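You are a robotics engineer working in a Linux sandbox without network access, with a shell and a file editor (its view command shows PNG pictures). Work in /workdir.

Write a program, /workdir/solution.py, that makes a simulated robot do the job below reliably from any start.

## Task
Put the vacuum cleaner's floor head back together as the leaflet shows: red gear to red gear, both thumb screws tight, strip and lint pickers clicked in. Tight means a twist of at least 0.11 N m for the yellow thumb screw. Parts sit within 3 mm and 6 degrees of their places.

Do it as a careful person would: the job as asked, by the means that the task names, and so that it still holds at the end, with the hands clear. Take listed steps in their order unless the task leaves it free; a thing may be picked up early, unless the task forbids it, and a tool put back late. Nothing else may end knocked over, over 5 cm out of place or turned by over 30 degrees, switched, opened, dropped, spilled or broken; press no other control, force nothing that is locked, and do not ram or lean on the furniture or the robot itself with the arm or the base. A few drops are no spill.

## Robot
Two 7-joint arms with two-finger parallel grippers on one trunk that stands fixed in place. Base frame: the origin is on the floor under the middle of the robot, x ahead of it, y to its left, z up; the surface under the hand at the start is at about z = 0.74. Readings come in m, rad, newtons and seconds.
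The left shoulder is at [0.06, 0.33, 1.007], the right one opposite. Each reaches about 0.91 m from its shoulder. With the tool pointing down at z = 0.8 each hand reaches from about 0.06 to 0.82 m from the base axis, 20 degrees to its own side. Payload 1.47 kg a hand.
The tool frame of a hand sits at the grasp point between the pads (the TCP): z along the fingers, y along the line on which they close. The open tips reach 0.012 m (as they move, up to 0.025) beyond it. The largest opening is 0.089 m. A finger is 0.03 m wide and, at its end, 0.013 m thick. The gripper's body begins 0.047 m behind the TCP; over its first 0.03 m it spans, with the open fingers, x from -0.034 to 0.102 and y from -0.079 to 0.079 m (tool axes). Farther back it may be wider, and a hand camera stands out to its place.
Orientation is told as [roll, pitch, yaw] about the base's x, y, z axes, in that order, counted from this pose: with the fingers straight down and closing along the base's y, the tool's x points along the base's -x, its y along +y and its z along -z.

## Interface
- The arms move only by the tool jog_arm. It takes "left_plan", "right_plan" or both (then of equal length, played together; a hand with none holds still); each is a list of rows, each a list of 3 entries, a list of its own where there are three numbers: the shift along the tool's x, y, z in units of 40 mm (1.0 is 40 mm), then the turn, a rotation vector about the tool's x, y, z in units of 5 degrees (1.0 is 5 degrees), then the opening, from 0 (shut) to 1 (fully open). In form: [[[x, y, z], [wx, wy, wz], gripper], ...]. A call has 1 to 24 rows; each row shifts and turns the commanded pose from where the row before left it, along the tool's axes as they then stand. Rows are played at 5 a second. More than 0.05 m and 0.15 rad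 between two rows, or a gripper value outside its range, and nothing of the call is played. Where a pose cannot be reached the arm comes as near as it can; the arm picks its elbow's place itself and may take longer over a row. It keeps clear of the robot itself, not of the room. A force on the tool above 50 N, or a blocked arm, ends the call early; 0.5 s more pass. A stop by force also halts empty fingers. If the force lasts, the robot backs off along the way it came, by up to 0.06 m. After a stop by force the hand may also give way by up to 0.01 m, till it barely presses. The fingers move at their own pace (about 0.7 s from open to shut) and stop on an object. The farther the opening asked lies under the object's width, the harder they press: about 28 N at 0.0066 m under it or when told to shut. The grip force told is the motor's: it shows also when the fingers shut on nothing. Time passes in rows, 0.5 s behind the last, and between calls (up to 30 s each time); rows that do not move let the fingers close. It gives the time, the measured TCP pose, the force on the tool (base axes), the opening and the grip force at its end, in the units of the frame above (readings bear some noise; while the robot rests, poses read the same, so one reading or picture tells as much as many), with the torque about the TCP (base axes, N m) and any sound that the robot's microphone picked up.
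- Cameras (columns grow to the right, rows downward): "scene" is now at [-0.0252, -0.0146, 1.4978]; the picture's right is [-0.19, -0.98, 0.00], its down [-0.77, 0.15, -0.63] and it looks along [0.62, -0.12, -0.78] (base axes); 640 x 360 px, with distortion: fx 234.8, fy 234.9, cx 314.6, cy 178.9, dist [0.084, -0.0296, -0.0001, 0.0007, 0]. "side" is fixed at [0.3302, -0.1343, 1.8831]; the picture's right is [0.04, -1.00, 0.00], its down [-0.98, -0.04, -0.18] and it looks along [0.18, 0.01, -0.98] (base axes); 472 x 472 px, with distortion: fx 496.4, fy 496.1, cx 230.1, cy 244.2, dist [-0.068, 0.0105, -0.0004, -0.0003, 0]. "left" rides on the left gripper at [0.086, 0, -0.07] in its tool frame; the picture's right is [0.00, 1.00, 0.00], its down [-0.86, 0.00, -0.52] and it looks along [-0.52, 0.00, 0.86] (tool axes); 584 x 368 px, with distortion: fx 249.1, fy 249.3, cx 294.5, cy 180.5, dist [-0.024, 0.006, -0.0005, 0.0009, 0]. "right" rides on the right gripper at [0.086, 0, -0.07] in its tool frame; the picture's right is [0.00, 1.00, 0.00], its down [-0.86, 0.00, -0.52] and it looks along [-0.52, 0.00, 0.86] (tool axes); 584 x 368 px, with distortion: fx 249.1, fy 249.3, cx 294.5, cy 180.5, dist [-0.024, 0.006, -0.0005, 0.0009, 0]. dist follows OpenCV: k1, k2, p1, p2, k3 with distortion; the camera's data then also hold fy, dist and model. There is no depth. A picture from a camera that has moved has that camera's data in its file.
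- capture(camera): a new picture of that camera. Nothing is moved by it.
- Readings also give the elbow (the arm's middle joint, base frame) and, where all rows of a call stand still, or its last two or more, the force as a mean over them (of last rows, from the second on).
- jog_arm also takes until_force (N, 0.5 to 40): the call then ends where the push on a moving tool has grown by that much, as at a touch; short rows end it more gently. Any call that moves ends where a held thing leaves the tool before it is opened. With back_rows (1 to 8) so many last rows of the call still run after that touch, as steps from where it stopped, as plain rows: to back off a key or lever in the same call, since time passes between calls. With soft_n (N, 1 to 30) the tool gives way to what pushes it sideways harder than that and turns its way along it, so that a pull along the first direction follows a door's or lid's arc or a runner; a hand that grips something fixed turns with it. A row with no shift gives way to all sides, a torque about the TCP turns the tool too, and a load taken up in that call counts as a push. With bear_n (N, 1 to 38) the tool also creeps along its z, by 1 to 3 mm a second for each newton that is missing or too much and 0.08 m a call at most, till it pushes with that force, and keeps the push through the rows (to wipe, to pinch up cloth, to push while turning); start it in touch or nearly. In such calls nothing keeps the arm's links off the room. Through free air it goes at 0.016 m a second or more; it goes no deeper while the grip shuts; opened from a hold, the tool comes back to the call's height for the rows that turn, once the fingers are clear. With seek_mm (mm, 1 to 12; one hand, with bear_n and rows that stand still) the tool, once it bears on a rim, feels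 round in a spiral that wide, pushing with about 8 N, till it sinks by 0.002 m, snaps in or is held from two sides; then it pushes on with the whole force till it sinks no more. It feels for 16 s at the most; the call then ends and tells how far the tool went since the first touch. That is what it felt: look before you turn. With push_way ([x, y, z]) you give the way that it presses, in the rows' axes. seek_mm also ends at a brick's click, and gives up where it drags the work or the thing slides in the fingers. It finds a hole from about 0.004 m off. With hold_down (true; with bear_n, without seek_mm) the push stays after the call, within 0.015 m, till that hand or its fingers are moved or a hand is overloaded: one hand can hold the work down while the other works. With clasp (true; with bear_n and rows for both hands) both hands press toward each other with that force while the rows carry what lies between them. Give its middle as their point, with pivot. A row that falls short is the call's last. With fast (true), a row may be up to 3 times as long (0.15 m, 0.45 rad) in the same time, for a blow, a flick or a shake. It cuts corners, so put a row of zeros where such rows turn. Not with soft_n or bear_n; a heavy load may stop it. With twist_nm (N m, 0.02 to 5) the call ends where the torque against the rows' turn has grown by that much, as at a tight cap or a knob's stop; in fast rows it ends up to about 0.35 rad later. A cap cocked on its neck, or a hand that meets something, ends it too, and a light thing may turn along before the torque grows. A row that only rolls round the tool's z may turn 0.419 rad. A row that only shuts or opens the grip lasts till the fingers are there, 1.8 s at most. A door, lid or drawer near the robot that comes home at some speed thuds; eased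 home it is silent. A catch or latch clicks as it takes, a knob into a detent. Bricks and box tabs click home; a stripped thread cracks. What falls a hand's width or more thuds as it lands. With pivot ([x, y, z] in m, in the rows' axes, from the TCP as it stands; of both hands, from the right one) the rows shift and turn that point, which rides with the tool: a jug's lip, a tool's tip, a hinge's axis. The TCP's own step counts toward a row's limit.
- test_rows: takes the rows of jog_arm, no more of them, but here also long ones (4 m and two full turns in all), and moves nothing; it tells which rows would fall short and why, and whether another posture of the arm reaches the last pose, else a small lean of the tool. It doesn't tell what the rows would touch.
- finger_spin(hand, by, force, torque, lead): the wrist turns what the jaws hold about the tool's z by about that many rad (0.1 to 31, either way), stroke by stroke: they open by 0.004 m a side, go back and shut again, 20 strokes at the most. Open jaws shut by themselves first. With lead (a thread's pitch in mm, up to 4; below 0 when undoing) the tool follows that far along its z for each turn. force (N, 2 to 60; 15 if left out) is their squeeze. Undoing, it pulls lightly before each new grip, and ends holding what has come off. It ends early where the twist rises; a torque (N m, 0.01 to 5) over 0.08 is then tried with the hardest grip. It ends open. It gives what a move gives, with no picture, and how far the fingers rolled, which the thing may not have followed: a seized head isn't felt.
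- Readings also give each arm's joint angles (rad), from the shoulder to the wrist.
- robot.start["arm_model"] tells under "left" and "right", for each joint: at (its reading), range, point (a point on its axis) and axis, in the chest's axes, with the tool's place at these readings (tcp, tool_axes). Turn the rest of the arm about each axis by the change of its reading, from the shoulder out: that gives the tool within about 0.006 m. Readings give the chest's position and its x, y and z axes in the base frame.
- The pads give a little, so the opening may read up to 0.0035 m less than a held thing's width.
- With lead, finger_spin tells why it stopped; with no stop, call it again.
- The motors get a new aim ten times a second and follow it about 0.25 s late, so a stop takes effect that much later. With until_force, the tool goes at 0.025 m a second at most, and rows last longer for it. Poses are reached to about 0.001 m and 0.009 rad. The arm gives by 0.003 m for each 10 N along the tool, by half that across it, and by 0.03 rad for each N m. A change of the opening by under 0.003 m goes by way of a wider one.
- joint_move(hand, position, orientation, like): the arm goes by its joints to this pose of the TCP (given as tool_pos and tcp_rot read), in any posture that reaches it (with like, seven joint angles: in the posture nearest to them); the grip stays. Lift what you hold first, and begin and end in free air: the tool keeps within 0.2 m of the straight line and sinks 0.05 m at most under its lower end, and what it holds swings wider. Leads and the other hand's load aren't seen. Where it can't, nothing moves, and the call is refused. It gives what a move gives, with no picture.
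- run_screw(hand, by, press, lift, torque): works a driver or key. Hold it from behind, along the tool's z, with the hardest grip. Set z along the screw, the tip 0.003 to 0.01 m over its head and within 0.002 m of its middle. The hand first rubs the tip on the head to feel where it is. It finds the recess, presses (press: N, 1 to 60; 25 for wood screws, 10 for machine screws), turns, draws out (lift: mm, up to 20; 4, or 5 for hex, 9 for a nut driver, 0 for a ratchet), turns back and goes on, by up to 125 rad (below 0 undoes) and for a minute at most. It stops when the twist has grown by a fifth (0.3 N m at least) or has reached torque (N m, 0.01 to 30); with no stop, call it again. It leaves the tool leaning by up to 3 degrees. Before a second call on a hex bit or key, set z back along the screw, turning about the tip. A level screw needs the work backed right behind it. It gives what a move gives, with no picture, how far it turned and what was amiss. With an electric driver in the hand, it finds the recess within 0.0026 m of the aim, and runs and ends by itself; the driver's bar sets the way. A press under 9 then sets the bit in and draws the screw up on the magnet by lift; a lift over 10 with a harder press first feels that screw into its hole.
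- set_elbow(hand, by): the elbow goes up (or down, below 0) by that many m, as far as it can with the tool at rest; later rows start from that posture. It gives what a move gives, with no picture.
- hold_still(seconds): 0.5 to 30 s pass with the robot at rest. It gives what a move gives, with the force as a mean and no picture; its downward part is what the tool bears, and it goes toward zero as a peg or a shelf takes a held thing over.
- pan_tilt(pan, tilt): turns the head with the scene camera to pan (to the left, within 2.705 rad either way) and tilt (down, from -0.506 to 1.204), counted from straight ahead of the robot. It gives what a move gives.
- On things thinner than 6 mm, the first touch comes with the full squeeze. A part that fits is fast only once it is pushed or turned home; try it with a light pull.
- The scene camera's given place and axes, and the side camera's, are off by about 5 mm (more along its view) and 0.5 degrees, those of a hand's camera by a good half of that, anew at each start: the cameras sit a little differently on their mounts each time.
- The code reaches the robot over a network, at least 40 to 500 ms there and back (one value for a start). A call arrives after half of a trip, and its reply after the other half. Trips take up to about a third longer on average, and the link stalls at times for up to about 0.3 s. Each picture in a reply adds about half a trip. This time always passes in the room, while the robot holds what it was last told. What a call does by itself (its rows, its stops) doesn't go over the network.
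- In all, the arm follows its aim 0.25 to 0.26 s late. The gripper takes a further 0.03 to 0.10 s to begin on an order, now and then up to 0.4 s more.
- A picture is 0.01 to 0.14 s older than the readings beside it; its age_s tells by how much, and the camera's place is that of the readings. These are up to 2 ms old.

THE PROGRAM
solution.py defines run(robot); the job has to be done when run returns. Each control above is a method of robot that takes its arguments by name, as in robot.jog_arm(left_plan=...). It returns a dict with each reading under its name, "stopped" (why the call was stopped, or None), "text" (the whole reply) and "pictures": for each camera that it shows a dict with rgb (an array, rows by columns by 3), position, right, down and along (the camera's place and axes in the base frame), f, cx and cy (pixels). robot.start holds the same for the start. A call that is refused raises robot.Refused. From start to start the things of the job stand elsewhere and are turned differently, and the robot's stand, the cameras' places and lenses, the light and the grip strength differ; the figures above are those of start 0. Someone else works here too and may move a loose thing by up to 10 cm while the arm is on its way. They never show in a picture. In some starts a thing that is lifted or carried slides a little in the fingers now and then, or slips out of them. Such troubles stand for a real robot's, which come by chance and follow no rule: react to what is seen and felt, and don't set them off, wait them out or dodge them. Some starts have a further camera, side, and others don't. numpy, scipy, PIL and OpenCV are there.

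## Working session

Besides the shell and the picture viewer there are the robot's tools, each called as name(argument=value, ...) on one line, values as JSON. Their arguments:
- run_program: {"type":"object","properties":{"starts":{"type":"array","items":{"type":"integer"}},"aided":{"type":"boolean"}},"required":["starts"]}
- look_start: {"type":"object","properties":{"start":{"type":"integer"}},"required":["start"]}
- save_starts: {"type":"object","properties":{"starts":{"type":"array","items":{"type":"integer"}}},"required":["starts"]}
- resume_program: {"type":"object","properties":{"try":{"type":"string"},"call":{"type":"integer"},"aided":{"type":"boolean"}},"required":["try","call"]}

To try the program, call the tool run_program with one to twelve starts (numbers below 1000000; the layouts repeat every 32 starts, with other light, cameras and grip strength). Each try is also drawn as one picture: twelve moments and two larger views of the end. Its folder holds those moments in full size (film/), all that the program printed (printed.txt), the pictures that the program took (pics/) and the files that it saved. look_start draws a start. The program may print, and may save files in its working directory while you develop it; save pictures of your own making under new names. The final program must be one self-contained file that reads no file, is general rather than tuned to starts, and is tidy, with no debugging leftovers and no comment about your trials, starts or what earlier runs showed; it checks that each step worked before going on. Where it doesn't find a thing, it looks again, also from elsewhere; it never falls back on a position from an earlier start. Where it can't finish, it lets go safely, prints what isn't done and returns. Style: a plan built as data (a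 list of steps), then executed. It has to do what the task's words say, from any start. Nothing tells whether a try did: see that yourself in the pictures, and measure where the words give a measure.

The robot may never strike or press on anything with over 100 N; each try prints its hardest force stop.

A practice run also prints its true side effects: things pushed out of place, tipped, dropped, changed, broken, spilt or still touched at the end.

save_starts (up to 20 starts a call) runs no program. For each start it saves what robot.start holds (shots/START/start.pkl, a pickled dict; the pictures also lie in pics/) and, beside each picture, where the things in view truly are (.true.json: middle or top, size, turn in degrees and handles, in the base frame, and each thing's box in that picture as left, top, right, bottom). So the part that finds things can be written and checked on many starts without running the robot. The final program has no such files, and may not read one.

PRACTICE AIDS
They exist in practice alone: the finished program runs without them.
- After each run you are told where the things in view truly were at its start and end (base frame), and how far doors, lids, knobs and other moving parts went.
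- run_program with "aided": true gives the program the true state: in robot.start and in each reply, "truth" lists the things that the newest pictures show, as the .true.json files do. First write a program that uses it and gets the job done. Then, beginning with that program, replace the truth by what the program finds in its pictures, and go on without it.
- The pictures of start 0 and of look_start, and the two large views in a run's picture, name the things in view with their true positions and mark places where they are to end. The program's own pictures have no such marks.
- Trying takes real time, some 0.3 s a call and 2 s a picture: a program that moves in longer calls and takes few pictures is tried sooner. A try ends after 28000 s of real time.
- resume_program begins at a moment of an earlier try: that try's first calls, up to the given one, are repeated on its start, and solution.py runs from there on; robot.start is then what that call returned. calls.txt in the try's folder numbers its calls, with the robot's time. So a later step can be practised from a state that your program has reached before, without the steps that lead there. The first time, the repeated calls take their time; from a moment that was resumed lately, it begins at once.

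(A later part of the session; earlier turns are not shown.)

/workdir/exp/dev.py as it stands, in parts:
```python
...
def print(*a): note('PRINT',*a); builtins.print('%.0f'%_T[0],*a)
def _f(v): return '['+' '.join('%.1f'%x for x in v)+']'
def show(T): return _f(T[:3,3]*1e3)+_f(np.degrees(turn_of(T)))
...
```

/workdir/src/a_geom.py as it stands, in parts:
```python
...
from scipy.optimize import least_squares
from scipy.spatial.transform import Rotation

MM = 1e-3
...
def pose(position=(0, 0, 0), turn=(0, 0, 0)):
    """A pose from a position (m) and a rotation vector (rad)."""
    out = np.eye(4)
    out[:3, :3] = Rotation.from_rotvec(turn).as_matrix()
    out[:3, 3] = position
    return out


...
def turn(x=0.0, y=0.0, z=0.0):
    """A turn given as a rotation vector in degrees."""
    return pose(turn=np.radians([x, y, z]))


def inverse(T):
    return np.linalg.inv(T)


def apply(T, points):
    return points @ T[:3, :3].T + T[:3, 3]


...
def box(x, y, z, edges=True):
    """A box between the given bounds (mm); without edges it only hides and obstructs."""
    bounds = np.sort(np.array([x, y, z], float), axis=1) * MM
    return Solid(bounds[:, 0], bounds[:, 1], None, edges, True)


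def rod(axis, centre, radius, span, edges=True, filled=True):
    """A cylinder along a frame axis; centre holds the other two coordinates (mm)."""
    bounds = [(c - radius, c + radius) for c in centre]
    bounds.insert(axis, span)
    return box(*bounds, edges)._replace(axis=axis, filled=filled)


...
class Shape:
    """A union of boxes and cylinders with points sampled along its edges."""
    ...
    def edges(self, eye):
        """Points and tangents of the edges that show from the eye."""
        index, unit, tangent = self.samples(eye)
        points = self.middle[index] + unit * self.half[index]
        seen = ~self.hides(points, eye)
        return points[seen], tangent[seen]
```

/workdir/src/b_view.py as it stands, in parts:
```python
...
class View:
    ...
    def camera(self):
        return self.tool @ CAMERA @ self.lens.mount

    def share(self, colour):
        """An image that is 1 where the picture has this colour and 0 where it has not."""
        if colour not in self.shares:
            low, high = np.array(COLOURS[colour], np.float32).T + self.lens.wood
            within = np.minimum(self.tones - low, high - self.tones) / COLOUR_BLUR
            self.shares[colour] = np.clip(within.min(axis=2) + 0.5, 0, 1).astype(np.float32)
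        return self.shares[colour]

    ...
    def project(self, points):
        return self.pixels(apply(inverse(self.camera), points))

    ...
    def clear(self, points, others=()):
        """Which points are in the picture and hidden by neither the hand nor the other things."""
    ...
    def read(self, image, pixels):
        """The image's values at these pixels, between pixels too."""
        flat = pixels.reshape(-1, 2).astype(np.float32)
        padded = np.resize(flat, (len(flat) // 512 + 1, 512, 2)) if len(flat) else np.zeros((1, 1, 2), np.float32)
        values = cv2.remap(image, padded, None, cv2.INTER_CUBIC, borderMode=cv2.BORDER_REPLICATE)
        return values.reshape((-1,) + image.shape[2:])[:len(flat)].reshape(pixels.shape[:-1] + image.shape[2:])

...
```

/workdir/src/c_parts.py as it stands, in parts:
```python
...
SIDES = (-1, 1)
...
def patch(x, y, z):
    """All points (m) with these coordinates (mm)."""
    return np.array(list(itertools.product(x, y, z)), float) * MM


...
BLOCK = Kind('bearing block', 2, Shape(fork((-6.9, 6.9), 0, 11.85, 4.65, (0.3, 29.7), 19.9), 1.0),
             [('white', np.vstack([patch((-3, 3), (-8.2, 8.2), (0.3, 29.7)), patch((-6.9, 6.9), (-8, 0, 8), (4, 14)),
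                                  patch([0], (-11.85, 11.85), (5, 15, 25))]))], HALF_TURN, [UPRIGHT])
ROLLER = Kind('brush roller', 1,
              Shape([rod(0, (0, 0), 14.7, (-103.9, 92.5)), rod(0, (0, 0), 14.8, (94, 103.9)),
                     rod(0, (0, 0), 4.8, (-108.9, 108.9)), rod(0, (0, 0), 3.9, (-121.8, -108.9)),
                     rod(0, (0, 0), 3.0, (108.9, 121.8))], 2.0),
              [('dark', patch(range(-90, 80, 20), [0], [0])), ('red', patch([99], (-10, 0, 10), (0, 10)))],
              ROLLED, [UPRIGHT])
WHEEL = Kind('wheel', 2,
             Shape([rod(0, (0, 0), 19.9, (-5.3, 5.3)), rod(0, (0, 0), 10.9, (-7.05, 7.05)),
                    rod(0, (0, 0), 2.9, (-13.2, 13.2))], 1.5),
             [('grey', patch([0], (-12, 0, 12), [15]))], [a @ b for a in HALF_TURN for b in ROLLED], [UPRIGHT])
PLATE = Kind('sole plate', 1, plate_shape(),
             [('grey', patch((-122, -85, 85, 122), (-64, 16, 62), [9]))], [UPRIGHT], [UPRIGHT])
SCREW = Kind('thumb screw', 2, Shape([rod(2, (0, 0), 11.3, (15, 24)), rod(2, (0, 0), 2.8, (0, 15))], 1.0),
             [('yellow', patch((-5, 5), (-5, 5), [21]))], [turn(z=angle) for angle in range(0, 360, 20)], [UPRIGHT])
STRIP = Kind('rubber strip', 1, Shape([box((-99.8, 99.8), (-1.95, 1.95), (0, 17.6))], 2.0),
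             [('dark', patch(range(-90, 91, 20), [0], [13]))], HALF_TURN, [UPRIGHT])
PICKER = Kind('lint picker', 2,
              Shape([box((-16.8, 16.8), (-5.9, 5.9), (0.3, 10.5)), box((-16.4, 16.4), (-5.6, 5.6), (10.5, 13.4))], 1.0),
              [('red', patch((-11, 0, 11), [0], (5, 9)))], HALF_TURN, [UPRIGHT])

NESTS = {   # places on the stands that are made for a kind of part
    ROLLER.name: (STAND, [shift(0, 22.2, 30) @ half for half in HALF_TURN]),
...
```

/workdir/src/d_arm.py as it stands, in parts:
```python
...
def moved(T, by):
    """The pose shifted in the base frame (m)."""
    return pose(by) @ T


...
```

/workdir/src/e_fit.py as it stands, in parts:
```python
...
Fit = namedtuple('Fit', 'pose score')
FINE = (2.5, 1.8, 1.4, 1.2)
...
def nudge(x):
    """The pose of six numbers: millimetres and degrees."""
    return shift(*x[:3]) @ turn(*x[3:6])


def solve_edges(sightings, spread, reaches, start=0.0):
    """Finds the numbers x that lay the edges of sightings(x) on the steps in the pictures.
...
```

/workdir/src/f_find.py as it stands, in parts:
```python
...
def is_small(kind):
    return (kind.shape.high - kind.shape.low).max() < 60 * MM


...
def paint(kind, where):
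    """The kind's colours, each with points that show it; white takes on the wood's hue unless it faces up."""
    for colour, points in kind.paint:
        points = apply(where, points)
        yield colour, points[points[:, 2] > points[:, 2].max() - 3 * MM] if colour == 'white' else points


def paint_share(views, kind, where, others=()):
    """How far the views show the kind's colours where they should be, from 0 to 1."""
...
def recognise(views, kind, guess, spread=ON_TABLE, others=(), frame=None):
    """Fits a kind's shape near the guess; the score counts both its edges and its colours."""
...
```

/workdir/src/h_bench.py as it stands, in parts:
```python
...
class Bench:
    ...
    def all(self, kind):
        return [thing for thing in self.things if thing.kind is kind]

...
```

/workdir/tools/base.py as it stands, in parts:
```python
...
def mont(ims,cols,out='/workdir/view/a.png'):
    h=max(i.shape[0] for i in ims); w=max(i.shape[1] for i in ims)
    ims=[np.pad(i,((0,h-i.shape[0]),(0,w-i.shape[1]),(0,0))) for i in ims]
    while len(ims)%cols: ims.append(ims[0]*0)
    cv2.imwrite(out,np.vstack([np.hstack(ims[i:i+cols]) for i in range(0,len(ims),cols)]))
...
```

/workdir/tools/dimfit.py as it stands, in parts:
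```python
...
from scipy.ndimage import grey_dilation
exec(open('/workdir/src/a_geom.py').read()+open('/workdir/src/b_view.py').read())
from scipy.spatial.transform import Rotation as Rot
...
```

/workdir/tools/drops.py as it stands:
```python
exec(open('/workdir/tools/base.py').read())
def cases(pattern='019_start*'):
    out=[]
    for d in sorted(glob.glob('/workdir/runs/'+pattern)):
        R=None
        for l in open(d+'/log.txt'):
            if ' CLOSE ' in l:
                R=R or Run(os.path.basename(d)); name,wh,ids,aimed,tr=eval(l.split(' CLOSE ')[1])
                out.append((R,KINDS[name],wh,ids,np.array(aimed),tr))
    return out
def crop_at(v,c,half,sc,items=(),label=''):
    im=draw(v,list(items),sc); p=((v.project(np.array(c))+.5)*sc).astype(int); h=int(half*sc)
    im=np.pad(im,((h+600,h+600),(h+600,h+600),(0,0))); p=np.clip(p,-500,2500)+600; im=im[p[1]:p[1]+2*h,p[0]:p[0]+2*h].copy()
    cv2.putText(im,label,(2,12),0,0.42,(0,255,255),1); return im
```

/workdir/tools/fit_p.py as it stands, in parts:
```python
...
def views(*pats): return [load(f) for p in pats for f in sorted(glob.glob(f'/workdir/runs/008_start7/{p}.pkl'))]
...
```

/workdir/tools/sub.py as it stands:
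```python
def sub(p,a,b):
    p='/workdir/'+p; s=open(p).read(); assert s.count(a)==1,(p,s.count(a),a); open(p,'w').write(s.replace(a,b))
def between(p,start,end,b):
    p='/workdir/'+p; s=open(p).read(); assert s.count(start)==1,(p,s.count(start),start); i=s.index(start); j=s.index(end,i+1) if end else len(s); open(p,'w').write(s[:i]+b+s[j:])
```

View /workdir/view/a.png

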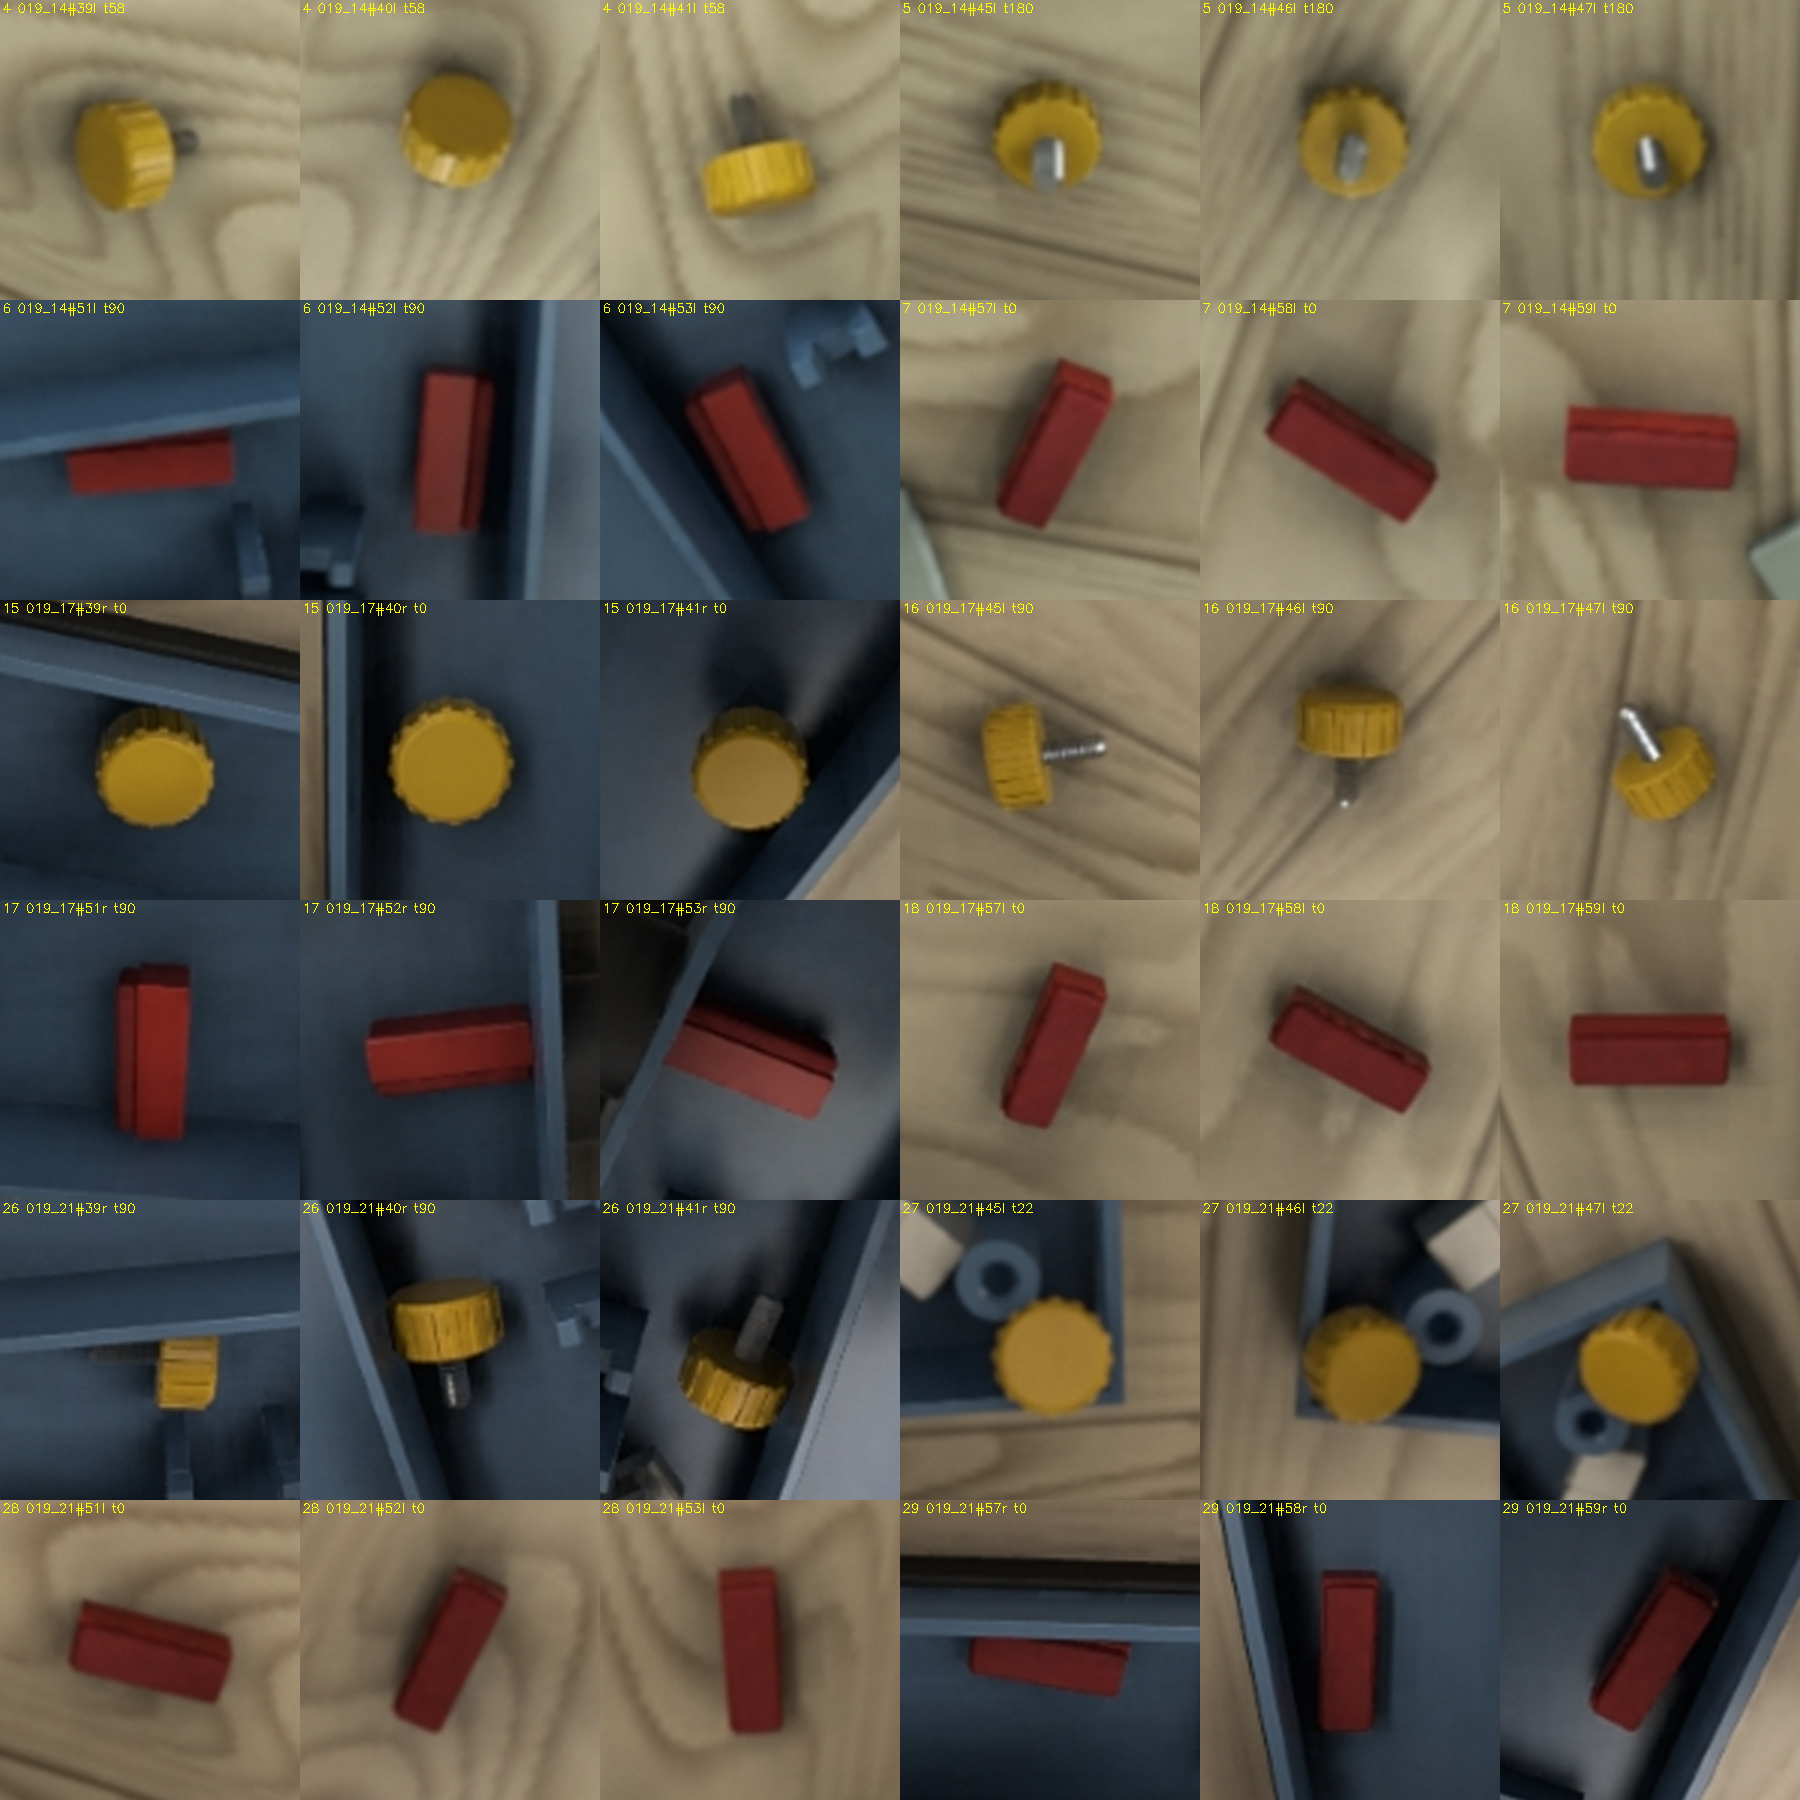

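```bash
cd /workdir; export OMP_NUM_THREADS=1 OPENBLAS_NUM_THREADS=1; cat > src/f_finf.py <<'EOF'


# ------------------------------------------------------------------ finding a part that has fallen

DIRECTIONS = 8


@functools.lru_cache(maxsize=None)
def all_turns(name):
    """Orientations that cover all in which a part may lie, each differing visibly from the others."""
    kind = PARTS[name]
    corners = np.array(list(itertools.product(*zip(kind.shape.low, kind.shape.high))))[:4]
    corners -= (kind.shape.low + kind.shape.high) / 2
    square = Rotation.create_group('O').as_matrix()
    turns = np.vstack([turn(z=yaw)[:3, :3] @ square for yaw in range(0, 90, 2)]
                      + [Rotation.random(40000, random_state=0).as_matrix()])
    if not is_small(kind):
        turns = turns[np.abs(turns[:, 2, 0]) < 0.35]
    spots = (turns @ corners.T).reshape(len(turns), -1)
    tree, open_ = cKDTree(spots), np.ones(len(turns), bool)
    alikes = np.array([alike[:3, :3] @ corners.T for alike in kind.alike])
    chosen = []
    for i in range(len(turns)):
        if open_[i]:
            chosen.append(pose(turn=Rotation.from_matrix(turns[i]).as_rotvec()))
            for near in tree.query_ball_point((turns[i] @ alikes).reshape(len(alikes), -1), (8 if is_small(kind) else 14) * MM):
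                open_[near] = False
    return chosen


def edge_maps(view, border):
    """For each direction a padded image that is 1 on edges across it, and falls off beside them."""
    across, down = (cv2.Sobel(view.levels, -1, k, 1 - k) * np.float32((1, 1.5, 1.5)) / 8 for k in (1, 0))
    slopes = np.array([np.linalg.norm(across * np.cos(angle) + down * np.sin(angle), axis=2)
                       for angle in np.arange(DIRECTIONS) * np.pi / DIRECTIONS]) / view.levels[..., 0]
    strength = np.clip((slopes - 0.015) / 0.06, 0, 1) * (slopes / (slopes.max(axis=0) + 1e-6)) ** 4
    falloff = -(np.mgrid[-3:4, -3:4] ** 2).sum(axis=0) / 18
    return np.pad(grey_dilation(strength, structure=falloff[None]), ((0, 0), (border, border), (border, border))).astype(np.float32)


def likely_poses(views, kind, centre, reach, table, count):
    """The poses within reach (m) of a centre whose edges and colour best suit the views."""
    shape, middle = kind.shape, (kind.shape.low + kind.shape.high) / 2
    grid = np.mgrid[-1:1:21j, -1:1:21j, -1:1:21j].reshape(3, -1).T * reach + centre
    grid = grid[(grid[:, 2] > table) & (grid[:, 2] < table + 60 * MM)]
    tinted = np.mean([view.read(cv2.GaussianBlur(view.share(kind.paint[0][0]), (0, 0), 5), view.project(grid))
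                      for view in views], axis=0)
    prepared = []
    for view in views:
        shifts = np.clip(np.round(view.project(grid) - view.project(centre)).astype(int), -100, 100)
        prepared.append((view, edge_maps(view, 100), shifts.min(axis=0), shifts - shifts.min(axis=0)))
    found = []
    for turned in all_turns(kind.name):
        where, merit = pose(centre) @ turned @ pose(-middle), 0
        for view, maps, first, shifts in prepared:
            _, pixels, normals = view.edges(shape, where)
            directions = np.round(np.arctan2(*normals.T[::-1]) / np.pi * DIRECTIONS).astype(int) % DIRECTIONS
            width, height = shifts.max(axis=0) + 1
            some = list(zip(np.round(pixels).astype(int) + first + 100, directions))[::len(pixels) // 60 + 1]
            image = sum((maps[k, y:y + height, x:x + width] for (x, y), k in some), np.zeros((height, width), np.float32))
            merit = merit + image[shifts[:, 1], shifts[:, 0]] / max(len(some), 20)
        lowest = (apply(where, shape.points)[:, 2].min() - centre[2]) + grid[:, 2]
        merit = merit * (0.6 + 0.4 * np.minimum(tinted / 0.5, 1)) * (lowest > table - 4 * MM)
        found.append(Fit(moved(where, grid[merit.argmax()] - centre), merit.max() / len(views)))
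    return sorted(found, key=lambda f: -f.score)[:count]


def fit_freely(views, kind, guess, others):
    """Refines all six numbers of a pose."""
    frame = pose(apply(guess, (kind.shape.low + kind.shape.high) / 2))
    inner = inverse(frame) @ guess
    x, score = solve_edges(lambda n: [(view, kind.shape, frame @ nudge(n) @ inner, others) for view in views],
                           (6, 6, 6, 15, 15, 15), (5, 5, 4, 3) + FINE)
    where = frame @ nudge(x) @ inner
    return Fit(where, score)
EOF
python3 - <<'EOF'
exec(open('/workdir/tools/sub.py').read())
sub('src/a_geom.py','from scipy.spatial.transform','from scipy.spatial import cKDTree\nfrom scipy.spatial.transform')
sub('src/c_parts.py','NESTS = {','PARTS = {kind.name: kind for kind in (BLOCK, ROLLER, WHEEL, PLATE, SCREW, STRIP, PICKER)}\nNESTS = {')
EOF
cat > tools/t_fallen.py <<'EOF'
exec(open('/workdir/tools/drops.py').read())
import time
ims=[]; C=cases(); sel=[int(a) for a in sys.argv[2:]]
for n in sel:
    R,k,wh,ids,aimed,tr=C[n]; V=[R[i] for i in ids]; others=V[0].items; t0=time.time()
    mid=(k.shape.low+k.shape.high)/2
    c=aimed+np.random.default_rng(n).normal(0,.006,3); c[2]=.76
    P=likely_poses(V,k,c,0.025,.74,1); c2=apply(P[0].pose,mid); t1=time.time()
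    P=likely_poses(V,k,c2,0.012,.74,12); t2=time.time()
    F=[fit_freely(V,k,p.pose,others) for p in P]; t3=time.time()
    b=int(np.argmax([f.score for f in F])); f=F[b]
    ax=0 if k in (WHEEL,) else 2
    print(n,k.name,len(all_turns(k.name)),'t %.0f %.0f %.0f'%(t1-t0,t2-t1,t3-t2),'err1',_f((c2-tr['centre'])*1e3),'err',_f((apply(f.pose,mid)-tr['centre'])*1e3),'tilt %.0f/%d'%(np.degrees(np.arccos(f.pose[2,ax])),tr['tilt']),'rank',b,'coarse %.2f'%P[0].score,' '.join('%.2f'%x.score for x in F[:12]),'paint %.2f'%paint_share(V,k,f.pose,others),flush=True)
    for v in V: ims.append(crop_at(v,tr['centre'],50 if is_small(k) else 150,2.4 if is_small(k) else .8,[(k.shape,f.pose)],f"{n} {f.score:.2f}"))
mont(ims,6,f'/workdir/view/{sys.argv[1]}.png')
EOF
cat tools/both.sh; tools/both.sh tools/t_fallen.py "a 1 2 3 11 12 13 14 22 24 25" "b 4 5 6 7 15 16 17 18 26 27 28 29"
```

```text
#!/bin/bash
cd /workdir; export OMP_NUM_THREADS=1 OPENBLAS_NUM_THREADS=1
python3 $1 $2 > view/f1.txt 2>&1 & python3 $1 $3 > view/f2.txt 2>&1; wait; cat view/f1.txt view/f2.txt
1 wheel 178 t 6 4 4 err1 [-0.4 1.4 0.0] err [-0.1 0.4 -0.0] tilt 89/25 rank 8 coarse 0.86 0.61 0.61 0.61 0.61 0.61 0.61 0.61 0.61 0.62 0.61 0.28 0.28 paint 1.00
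2 bearing block 1440 t 23 19 4 err1 [-1.4 0.4 -1.5] err [-0.3 -0.0 -1.1] tilt 0/0 rank 0 coarse 0.85 0.72 0.72 0.70 0.56 0.55 0.41 0.72 0.43 0.47 0.45 0.39 0.70 paint 1.00
3 bearing block 1440 t 25 21 3 err1 [-1.4 -0.5 0.0] err [0.3 -0.0 -0.2] tilt 0/0 rank 9 coarse 0.79 0.52 0.49 0.52 0.52 0.27 0.26 0.24 0.52 0.52 0.52 0.27 0.49 paint 1.00
11 wheel 178 t 4 4 3 err1 [0.1 -1.1 0.0] err [0.1 -0.1 -0.0] tilt 89/12 rank 4 coarse 0.89 0.66 0.66 0.66 0.66 0.67 0.66 0.67 0.66 0.66 0.63 0.66 0.28 paint 1.00
12 wheel 178 t 5 4 3 err1 [-0.9 0.9 -3.0] err [-0.0 0.5 0.3] tilt 157/87 rank 11 coarse 0.69 0.78 0.78 0.77 0.78 0.77 0.78 0.77 0.78 0.36 0.78 0.37 0.78 paint 1.00
13 bearing block 1440 t 21 17 3 err1 [0.8 -1.4 -2.0] err [-0.0 -0.3 -0.3] tilt 61/62 rank 11 coarse 0.88 0.68 0.68 0.68 0.68 0.68 0.68 0.68 0.34 0.67 0.51 0.68 0.68 paint 1.00
14 bearing block 1440 t 15 16 4 err1 [0.4 -0.9 -1.5] err [0.5 0.3 -0.5] tilt 1/0 rank 10 coarse 0.85 0.77 0.45 0.69 0.77 0.38 0.77 0.36 0.45 0.32 0.39 0.77 0.77 paint 1.00
22 wheel 178 t 5 4 3 err1 [0.0 2.2 -3.0] err [-0.5 3.6 0.6] tilt 25/67 rank 1 coarse 0.76 0.44 0.44 0.44 0.44 0.44 0.44 0.36 0.44 0.37 0.44 0.36 0.44 paint 1.00
24 bearing block 1440 t 19 15 3 err1 [-0.6 1.0 1.5] err [-0.0 0.3 1.2] tilt 89/90 rank 3 coarse 0.84 0.61 0.54 0.44 0.61 0.54 0.46 0.46 0.54 0.61 0.61 0.54 0.41 paint 1.00
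25 bearing block 1440 t 18 19 3 err1 [-0.5 0.9 3.5] err [0.3 0.2 1.4] tilt 47/48 rank 7 coarse 0.72 0.59 0.59 0.37 0.59 0.30 0.35 0.59 0.59 0.38 0.37 0.31 0.29 paint 1.00
4 thumb screw 188 t 5 4 3 err1 [0.2 -0.4 -1.5] err [0.2 0.6 -1.4] tilt 57/58 rank 0 coarse 0.85 0.62 0.62 0.54 0.61 0.48 0.54 0.47 0.54 0.54 0.54 0.62 0.54 paint 1.00
5 thumb screw 188 t 4 4 4 err1 [0.7 -1.6 -2.0] err [-0.2 -0.6 1.4] tilt 179/180 rank 9 coarse 0.93 0.66 0.66 0.67 0.67 0.66 0.66 0.67 0.67 0.66 0.67 0.67 0.52 paint 1.00
6 lint picker 1005 t 17 14 4 err1 [0.3 -0.0 2.5] err [-0.8 -0.0 -0.0] tilt 80/90 rank 9 coarse 0.88 0.57 0.44 0.44 0.57 0.47 0.65 0.57 0.47 0.57 0.66 0.47 0.57 paint 1.00
7 lint picker 1005 t 16 14 3 err1 [1.1 -0.0 -2.0] err [-0.4 0.4 -2.2] tilt 176/0 rank 7 coarse 0.89 0.56 0.44 0.70 0.54 0.53 0.59 0.60 0.71 0.53 0.62 0.62 0.53 paint 1.00
15 thumb screw 188 t 4 4 4 err1 [-0.6 -0.9 -1.0] err [-0.7 0.3 -0.4] tilt 2/0 rank 6 coarse 0.97 0.71 0.71 0.72 0.71 0.72 0.71 0.72 0.72 0.72 0.72 0.72 0.72 paint 1.00
16 thumb screw 188 t 4 4 3 err1 [-0.7 0.1 -1.0] err [-0.3 0.9 0.3] tilt 90/90 rank 2 coarse 0.82 0.51 0.51 0.51 0.40 0.51 0.34 0.42 0.51 0.40 0.41 0.33 0.51 paint 1.00
17 lint picker 1005 t 16 14 4 err1 [1.3 -1.1 0.0] err [0.5 0.8 0.9] tilt 89/90 rank 7 coarse 0.89 0.52 0.44 0.45 0.55 0.38 0.57 0.46 0.61 0.51 0.45 0.61 0.38 paint 1.00
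18 lint picker 1005 t 16 10 2 err1 [-0.3 -0.7 -2.0] err [-0.2 0.2 -2.0] tilt 177/0 rank 1 coarse 0.91 0.62 0.71 0.54 0.55 0.71 0.56 0.70 0.62 0.57 0.62 0.62 0.59 paint 1.00
26 thumb screw 188 t 3 3 3 err1 [1.8 0.4 0.0] err [0.1 -0.8 -0.5] tilt 88/90 rank 9 coarse 0.73 0.59 0.35 0.36 0.61 0.42 0.34 0.36 0.34 0.34 0.61 0.36 0.43 paint 1.00
27 thumb screw 188 t 4 3 3 err1 [0.9 -1.0 1.0] err [0.8 0.4 0.2] tilt 22/22 rank 5 coarse 0.96 0.79 0.80 0.80 0.80 0.80 0.80 0.80 0.80 0.80 0.80 0.80 0.80 paint 1.00
28 lint picker 1005 t 14 12 2 err1 [1.7 0.5 0.5] err [0.2 0.0 -1.2] tilt 178/0 rank 9 coarse 0.90 0.68 0.50 0.64 0.68 0.64 0.68 0.52 0.47 0.71 0.72 0.47 0.72 paint 1.00
29 lint picker 1005 t 13 11 4 err1 [-1.7 -1.0 -1.0] err [-0.4 -0.2 -1.2] tilt 174/0 rank 10 coarse 0.90 0.66 0.68 0.66 0.69 0.70 0.47 0.50 0.68 0.67 0.43 0.70 0.70 paint 1.00
```

```bash
cd /workdir; export OMP_NUM_THREADS=1 OPENBLAS_NUM_THREADS=1; cat > /tmp/a.py <<'EOF'
exec(open('/workdir/tools/drops.py').read())
ims=[]; C=cases()
for n in (6,17,7,18):
    R,k,wh,ids,aimed,tr=C[n]; V=[R[i] for i in ids]
    mid=(k.shape.low+k.shape.high)/2
    G=[pose(tr['centre'])@turn(z=tr['yaw'])@turn(x=a)@pose(-mid) for a in ((90,-90) if tr['tilt'] else (0,))]
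    F=[recognise(V,k,g,(2,2,0.5,0,0,3),V[0].items) for g in G]; f=max(F,key=lambda f:f.score); print(n,[x.score for x in F],show(f.pose),tr['size'])
    for v in V:
        v2=v; v2.rgb=np.clip(v.rgb*1.7,0,255).astype(np.uint8)
        ims.append(crop_at(v2,tr['centre'],33,7,[(k.shape,f.pose)] if v is V[1] else [],f"{n}"))
mont(ims,4)
EOF
python3 /tmp/a.py
```

```text
6 [0.4662528070782696, 0.6452681797012495] [563.91 -89.7  749.54] [-71.77 -65.26  65.26] [0.034, 0.012, 0.014]
17 [0.4737220217771513, 0.5608138189392688] [ 510.12 -102.44  750.71] [  -6.5 -124.2  124.2] [0.034, 0.012, 0.014]
7 [0.5086082046204871] [471.66 203.68 739.76] [  0.     0.   169.68] [0.034, 0.012, 0.014]
18 [0.5611975147924756] [488.63 130.   740.04] [  0.     0.   165.87] [0.034, 0.012, 0.014]
```

View /workdir/view/a.png

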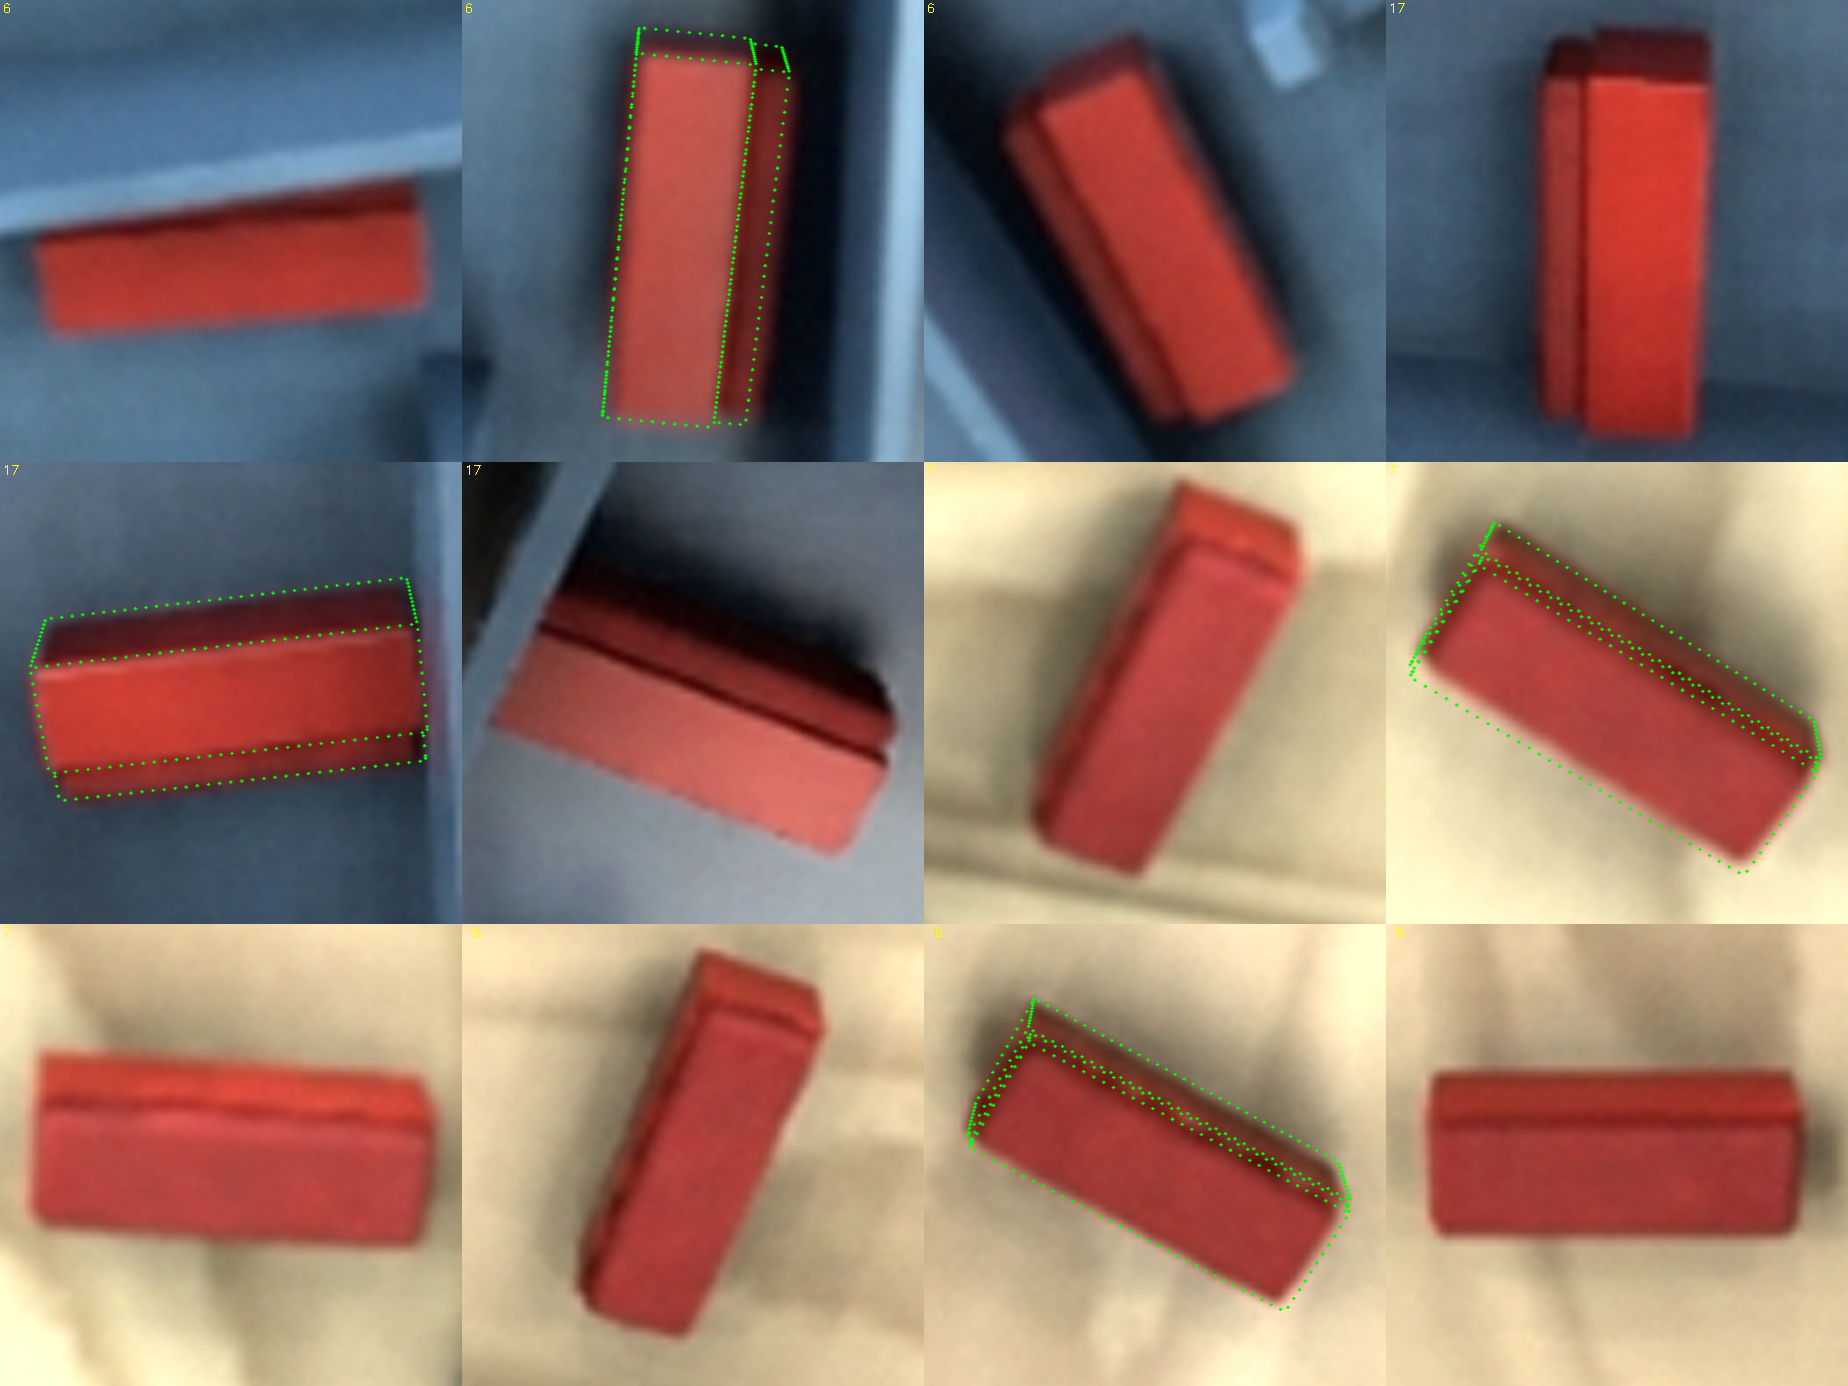

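```bash
cd /workdir; export OMP_NUM_THREADS=1 OPENBLAS_NUM_THREADS=1; cat > /tmp/a.py <<'EOF'
exec(open('/workdir/tools/drops.py').read())
C=cases()
which=sys.argv[1]
if which=='p':
    mk=lambda p: Shape([box((-p[0],p[0]),(-p[1],p[1]),(p[2],p[3])),box((-p[4],p[4]),(-p[5],p[5]),(p[3],p[6]))],1.0)
    p=[16.8,5.9,0.3,10.0,16,5,13.4]; ns=(6,17,7,18,28,29)
elif which=='w':
    mk=lambda p: Shape([rod(0,(0,0),p[0],(-p[1],p[1])),rod(0,(0,0),p[2],(-p[3],p[3])),rod(0,(0,0),p[4],(-p[5],p[5]))],1.5)
    p=[19.9,5.3,10.9,7.05,2.9,13.2]; ns=(1,11,12)
elif which=='s':
    mk=lambda p: Shape([rod(2,(0,0),p[0],(p[1],p[2])),rod(2,(0,0),p[3],(p[4],p[1]))],1.0)
    p=[11.3,15,24,2.8,0]; ns=(4,5,15,16,26,27)
S=[]
for n in ns:
    R,k,wh,ids,aimed,tr=C[n]; V=[R[i] for i in ids]; mid=(k.shape.low+k.shape.high)/2
    if which=='p':
        g=pose(tr['centre'])@turn(z=tr['yaw'])@turn(x=-90 if tr['tilt'] else 0)@pose(-mid)
        g=recognise(V,k,g,(2,2,0.5,0,0,3),V[0].items).pose
    else: g=max((fit_freely(V,k,q.pose,V[0].items) for q in likely_poses(V,k,np.array(tr['centre']),.006,.74,5)),key=lambda f:f.score).pose
    S.append([V,g,k])
def ev(p,upd=False):
    sh=mk(p); out=[]
    for s in S:
        V,g,k=s; fr=pose(g[:3,3]); inner=inverse(fr)@g
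        x,sc=solve_edges(lambda n:[(v,sh,fr@nudge(n)@inner,V[0].items[:1]) for v in V],(2,2,2,3,3,3),(1.8,1.2))
        out.append(sc)
        if upd: s[1]=fr@nudge(x)@inner
    return out
best=np.mean(ev(p,True)); print(p,best)
for step in (0.6,0.3):
    for it in range(2):
        for i in range(len(p)):
            for d in (step,-step):
                q=list(p); q[i]=round(q[i]+d,2); s=np.mean(ev(q))
                if s>best+1e-3: p,best=q,s; break
        sc=ev(p,True); best=np.mean(ev(p)); print(p,np.round(sc,2),flush=True)
for (V,g,k),n in zip(S,ns): print(n,'lowest %.1f'%(apply(g,mk(p).points)[:,2].min()*1e3),end='; ')
print()
EOF
tools/both.sh /tmp/a.py p w; python3 /tmp/a.py s
```

```text
[16.8, 5.9, 0.3, 10.0, 16, 5, 13.4] 0.6696657155370688
[16.8, 5.9, 0.3, 10.0, 16, 5, 14.0] [0.8  0.84 0.58 0.65 0.6  0.65]
[16.8, 5.9, 0.3, 10.0, 16, 5, 14.0] [0.8  0.84 0.58 0.65 0.6  0.65]
[16.8, 5.6, 0.6, 10.3, 16.3, 5, 14.0] [0.78 0.83 0.63 0.71 0.62 0.58]
[16.8, 5.6, 0.6, 10.0, 16.3, 5, 14.0] [0.77 0.87 0.63 0.7  0.62 0.58]
6 lowest 744.5; 17 lowest 744.6; 7 lowest 739.8; 18 lowest 740.1; 28 lowest 740.3; 29 lowest 744.8; 
[19.9, 5.3, 10.9, 7.05, 2.9, 13.2] 0.678315344960878
[19.9, 5.3, 10.9, 7.05, 2.9, 13.2] [0.61 0.67 0.76]
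[19.9, 5.3, 10.9, 7.05, 2.9, 13.2] [0.61 0.67 0.76]
[19.9, 5.0, 10.9, 7.05, 2.9, 13.2] [0.65 0.69 0.78]
[19.9, 5.0, 10.9, 7.05, 2.9, 12.9] [0.66 0.69 0.78]
1 lowest 740.3; 11 lowest 740.1; 12 lowest 740.4; 
[11.3, 15, 24, 2.8, 0] 0.6525118826273005
[11.3, 14.4, 23.4, 2.8, 0.6] [0.65 0.68 0.72 0.54 0.62 0.8 ]
[11.3, 13.8, 23.4, 2.8, 0.6] [0.65 0.67 0.71 0.59 0.67 0.77]
[11.0, 13.5, 23.4, 2.8, 0.6] [0.67 0.69 0.73 0.6  0.66 0.76]
[11.0, 13.5, 23.4, 2.8, 0.6] [0.66 0.69 0.73 0.6  0.66 0.76]
4 lowest 739.7; 5 lowest 741.0; 15 lowest 745.1; 16 lowest 739.8; 26 lowest 743.9; 27 lowest 758.2; 
```

```bash
cd /workdir; export OMP_NUM_THREADS=1 OPENBLAS_NUM_THREADS=1; python3 - <<'EOF'
exec(open('/workdir/tools/sub.py').read())
sub('src/c_parts.py',"box((-16.8, 16.8), (-5.9, 5.9), (0.3, 10.5)), box((-16.4, 16.4), (-5.6, 5.6), (10.5, 13.4))","box((-16.8, 16.8), (-5.75, 5.75), (0.4, 10)), box((-16.2, 16.2), (-5, 5), (10, 14))")
sub('src/c_parts.py',"rod(2, (0, 0), 11.3, (15, 24)), rod(2, (0, 0), 2.8, (0, 15))","rod(2, (0, 0), 11.2, (14, 23.8)), rod(2, (0, 0), 2.8, (0.4, 14))")
sub('src/c_parts.py',"19.9, (-5.3, 5.3)","19.9, (-5.1, 5.1)")
EOF
cat > /tmp/a.py <<'EOF'
exec(open('/workdir/tools/drops.py').read())
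C=cases()
def seam(views,where,others):
    out=[]
    for v in views:
        eye=apply(inverse(where),v.camera[:3,3])
        for side in SIDES:
            if side*eye[1]/np.linalg.norm(eye)<0.3: continue
            pts=patch(range(-12,13,3),[side*5.8],np.arange(6.5,13.1,.5)).reshape(9,-1,3)
            W=apply(where,pts)
            ok=v.clear(W.reshape(-1,3),others).reshape(9,-1).all(axis=1)
            if ok.sum()<3: continue
            prof=v.read(v.tones[...,0],v.project(W[ok])).mean(axis=0)
            i=3+prof[3:-2].argmin(); out.append(round(float(min(prof[:i].max(),prof[i:].max())-prof[i]),2))
    return out
for n in map(int,sys.argv[1:]):
    R,k,wh,ids,aimed,tr=C[n]; V=[R[i] for i in ids]; mid=(k.shape.low+k.shape.high)/2; others=V[0].items
    f=max((fit_freely(V,k,q.pose,others) for q in likely_poses(V,k,np.array(tr['centre']),.008,.74,6)),key=lambda f:f.score)
    print(n,'truth tilt',tr['tilt'])
    for a in (0,90,180,270):
        g=fit_freely(V,k,f.pose@pose(mid)@turn(x=a)@pose(-mid),others)
        print('   tilt %.0f score %.2f lowest %.1f'%(np.degrees(np.arccos(g.pose[2,2])),g.score,apply(g.pose,k.shape.points)[:,2].min()*1e3),seam(V,g.pose,others))
EOF
tools/both.sh /tmp/a.py "6 7 17" "18 28 29"
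```

```text
6 truth tilt 90
   tilt 4 score 0.60 lowest 741.3 []
   tilt 89 score 0.78 lowest 744.0 [0.12, 0.14]
   tilt 168 score 0.47 lowest 740.3 []
   tilt 97 score 0.54 lowest 744.9 [-0.01, 0.0, -0.01]
7 truth tilt 0
   tilt 179 score 0.68 lowest 737.5 [0.01]
   tilt 77 score 0.49 lowest 736.9 [0.04, -0.0, 0.0]
   tilt 1 score 0.60 lowest 739.7 [0.06]
   tilt 103 score 0.66 lowest 738.2 [0.26, 0.11, 0.02]
17 truth tilt 90
   tilt 178 score 0.59 lowest 742.6 []
   tilt 89 score 0.50 lowest 744.0 [0.01, 0.01, -0.01]
   tilt 14 score 0.43 lowest 742.3 [0.29]
   tilt 90 score 0.85 lowest 744.4 [0.23, 0.04, 0.29]
18 truth tilt 0
   tilt 178 score 0.70 lowest 737.5 [-0.02, 0.0]
   tilt 105 score 0.64 lowest 738.7 [0.35, 0.15, 0.02]
   tilt 1 score 0.68 lowest 740.0 [0.0]
   tilt 78 score 0.40 lowest 734.6 [0.01, 0.02, 0.12]
28 truth tilt 0
   tilt 177 score 0.70 lowest 738.5 [0.01]
   tilt 97 score 0.47 lowest 740.9 [0.01, 0.32, 0.17]
   tilt 2 score 0.62 lowest 740.2 [0.0]
   tilt 95 score 0.43 lowest 740.2 [0.13, -0.01, 0.01]
29 truth tilt 0
   tilt 173 score 0.75 lowest 741.0 []
   tilt 97 score 0.38 lowest 741.5 [0.0, 0.13, 0.24]
   tilt 2 score 0.63 lowest 744.5 []
   tilt 94 score 0.52 lowest 745.6 [0.0, 0.0]
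```

```bash
cd /workdir; export OMP_NUM_THREADS=1 OPENBLAS_NUM_THREADS=1; cat > /tmp/a.py <<'EOF'
exec(open('/workdir/tools/drops.py').read())
ims=[]
for n,(R,k,wh,ids,aimed,tr) in enumerate(cases()):
    if not is_small(k):
        for i in ids[:2]: ims.append(crop_at(R[i],tr['centre'],140,1.6,label=f"{n} {R[i].name} t{tr['tilt']}"))
mont(ims,4)
EOF
python3 /tmp/a.py
```

```text
(no output)
```

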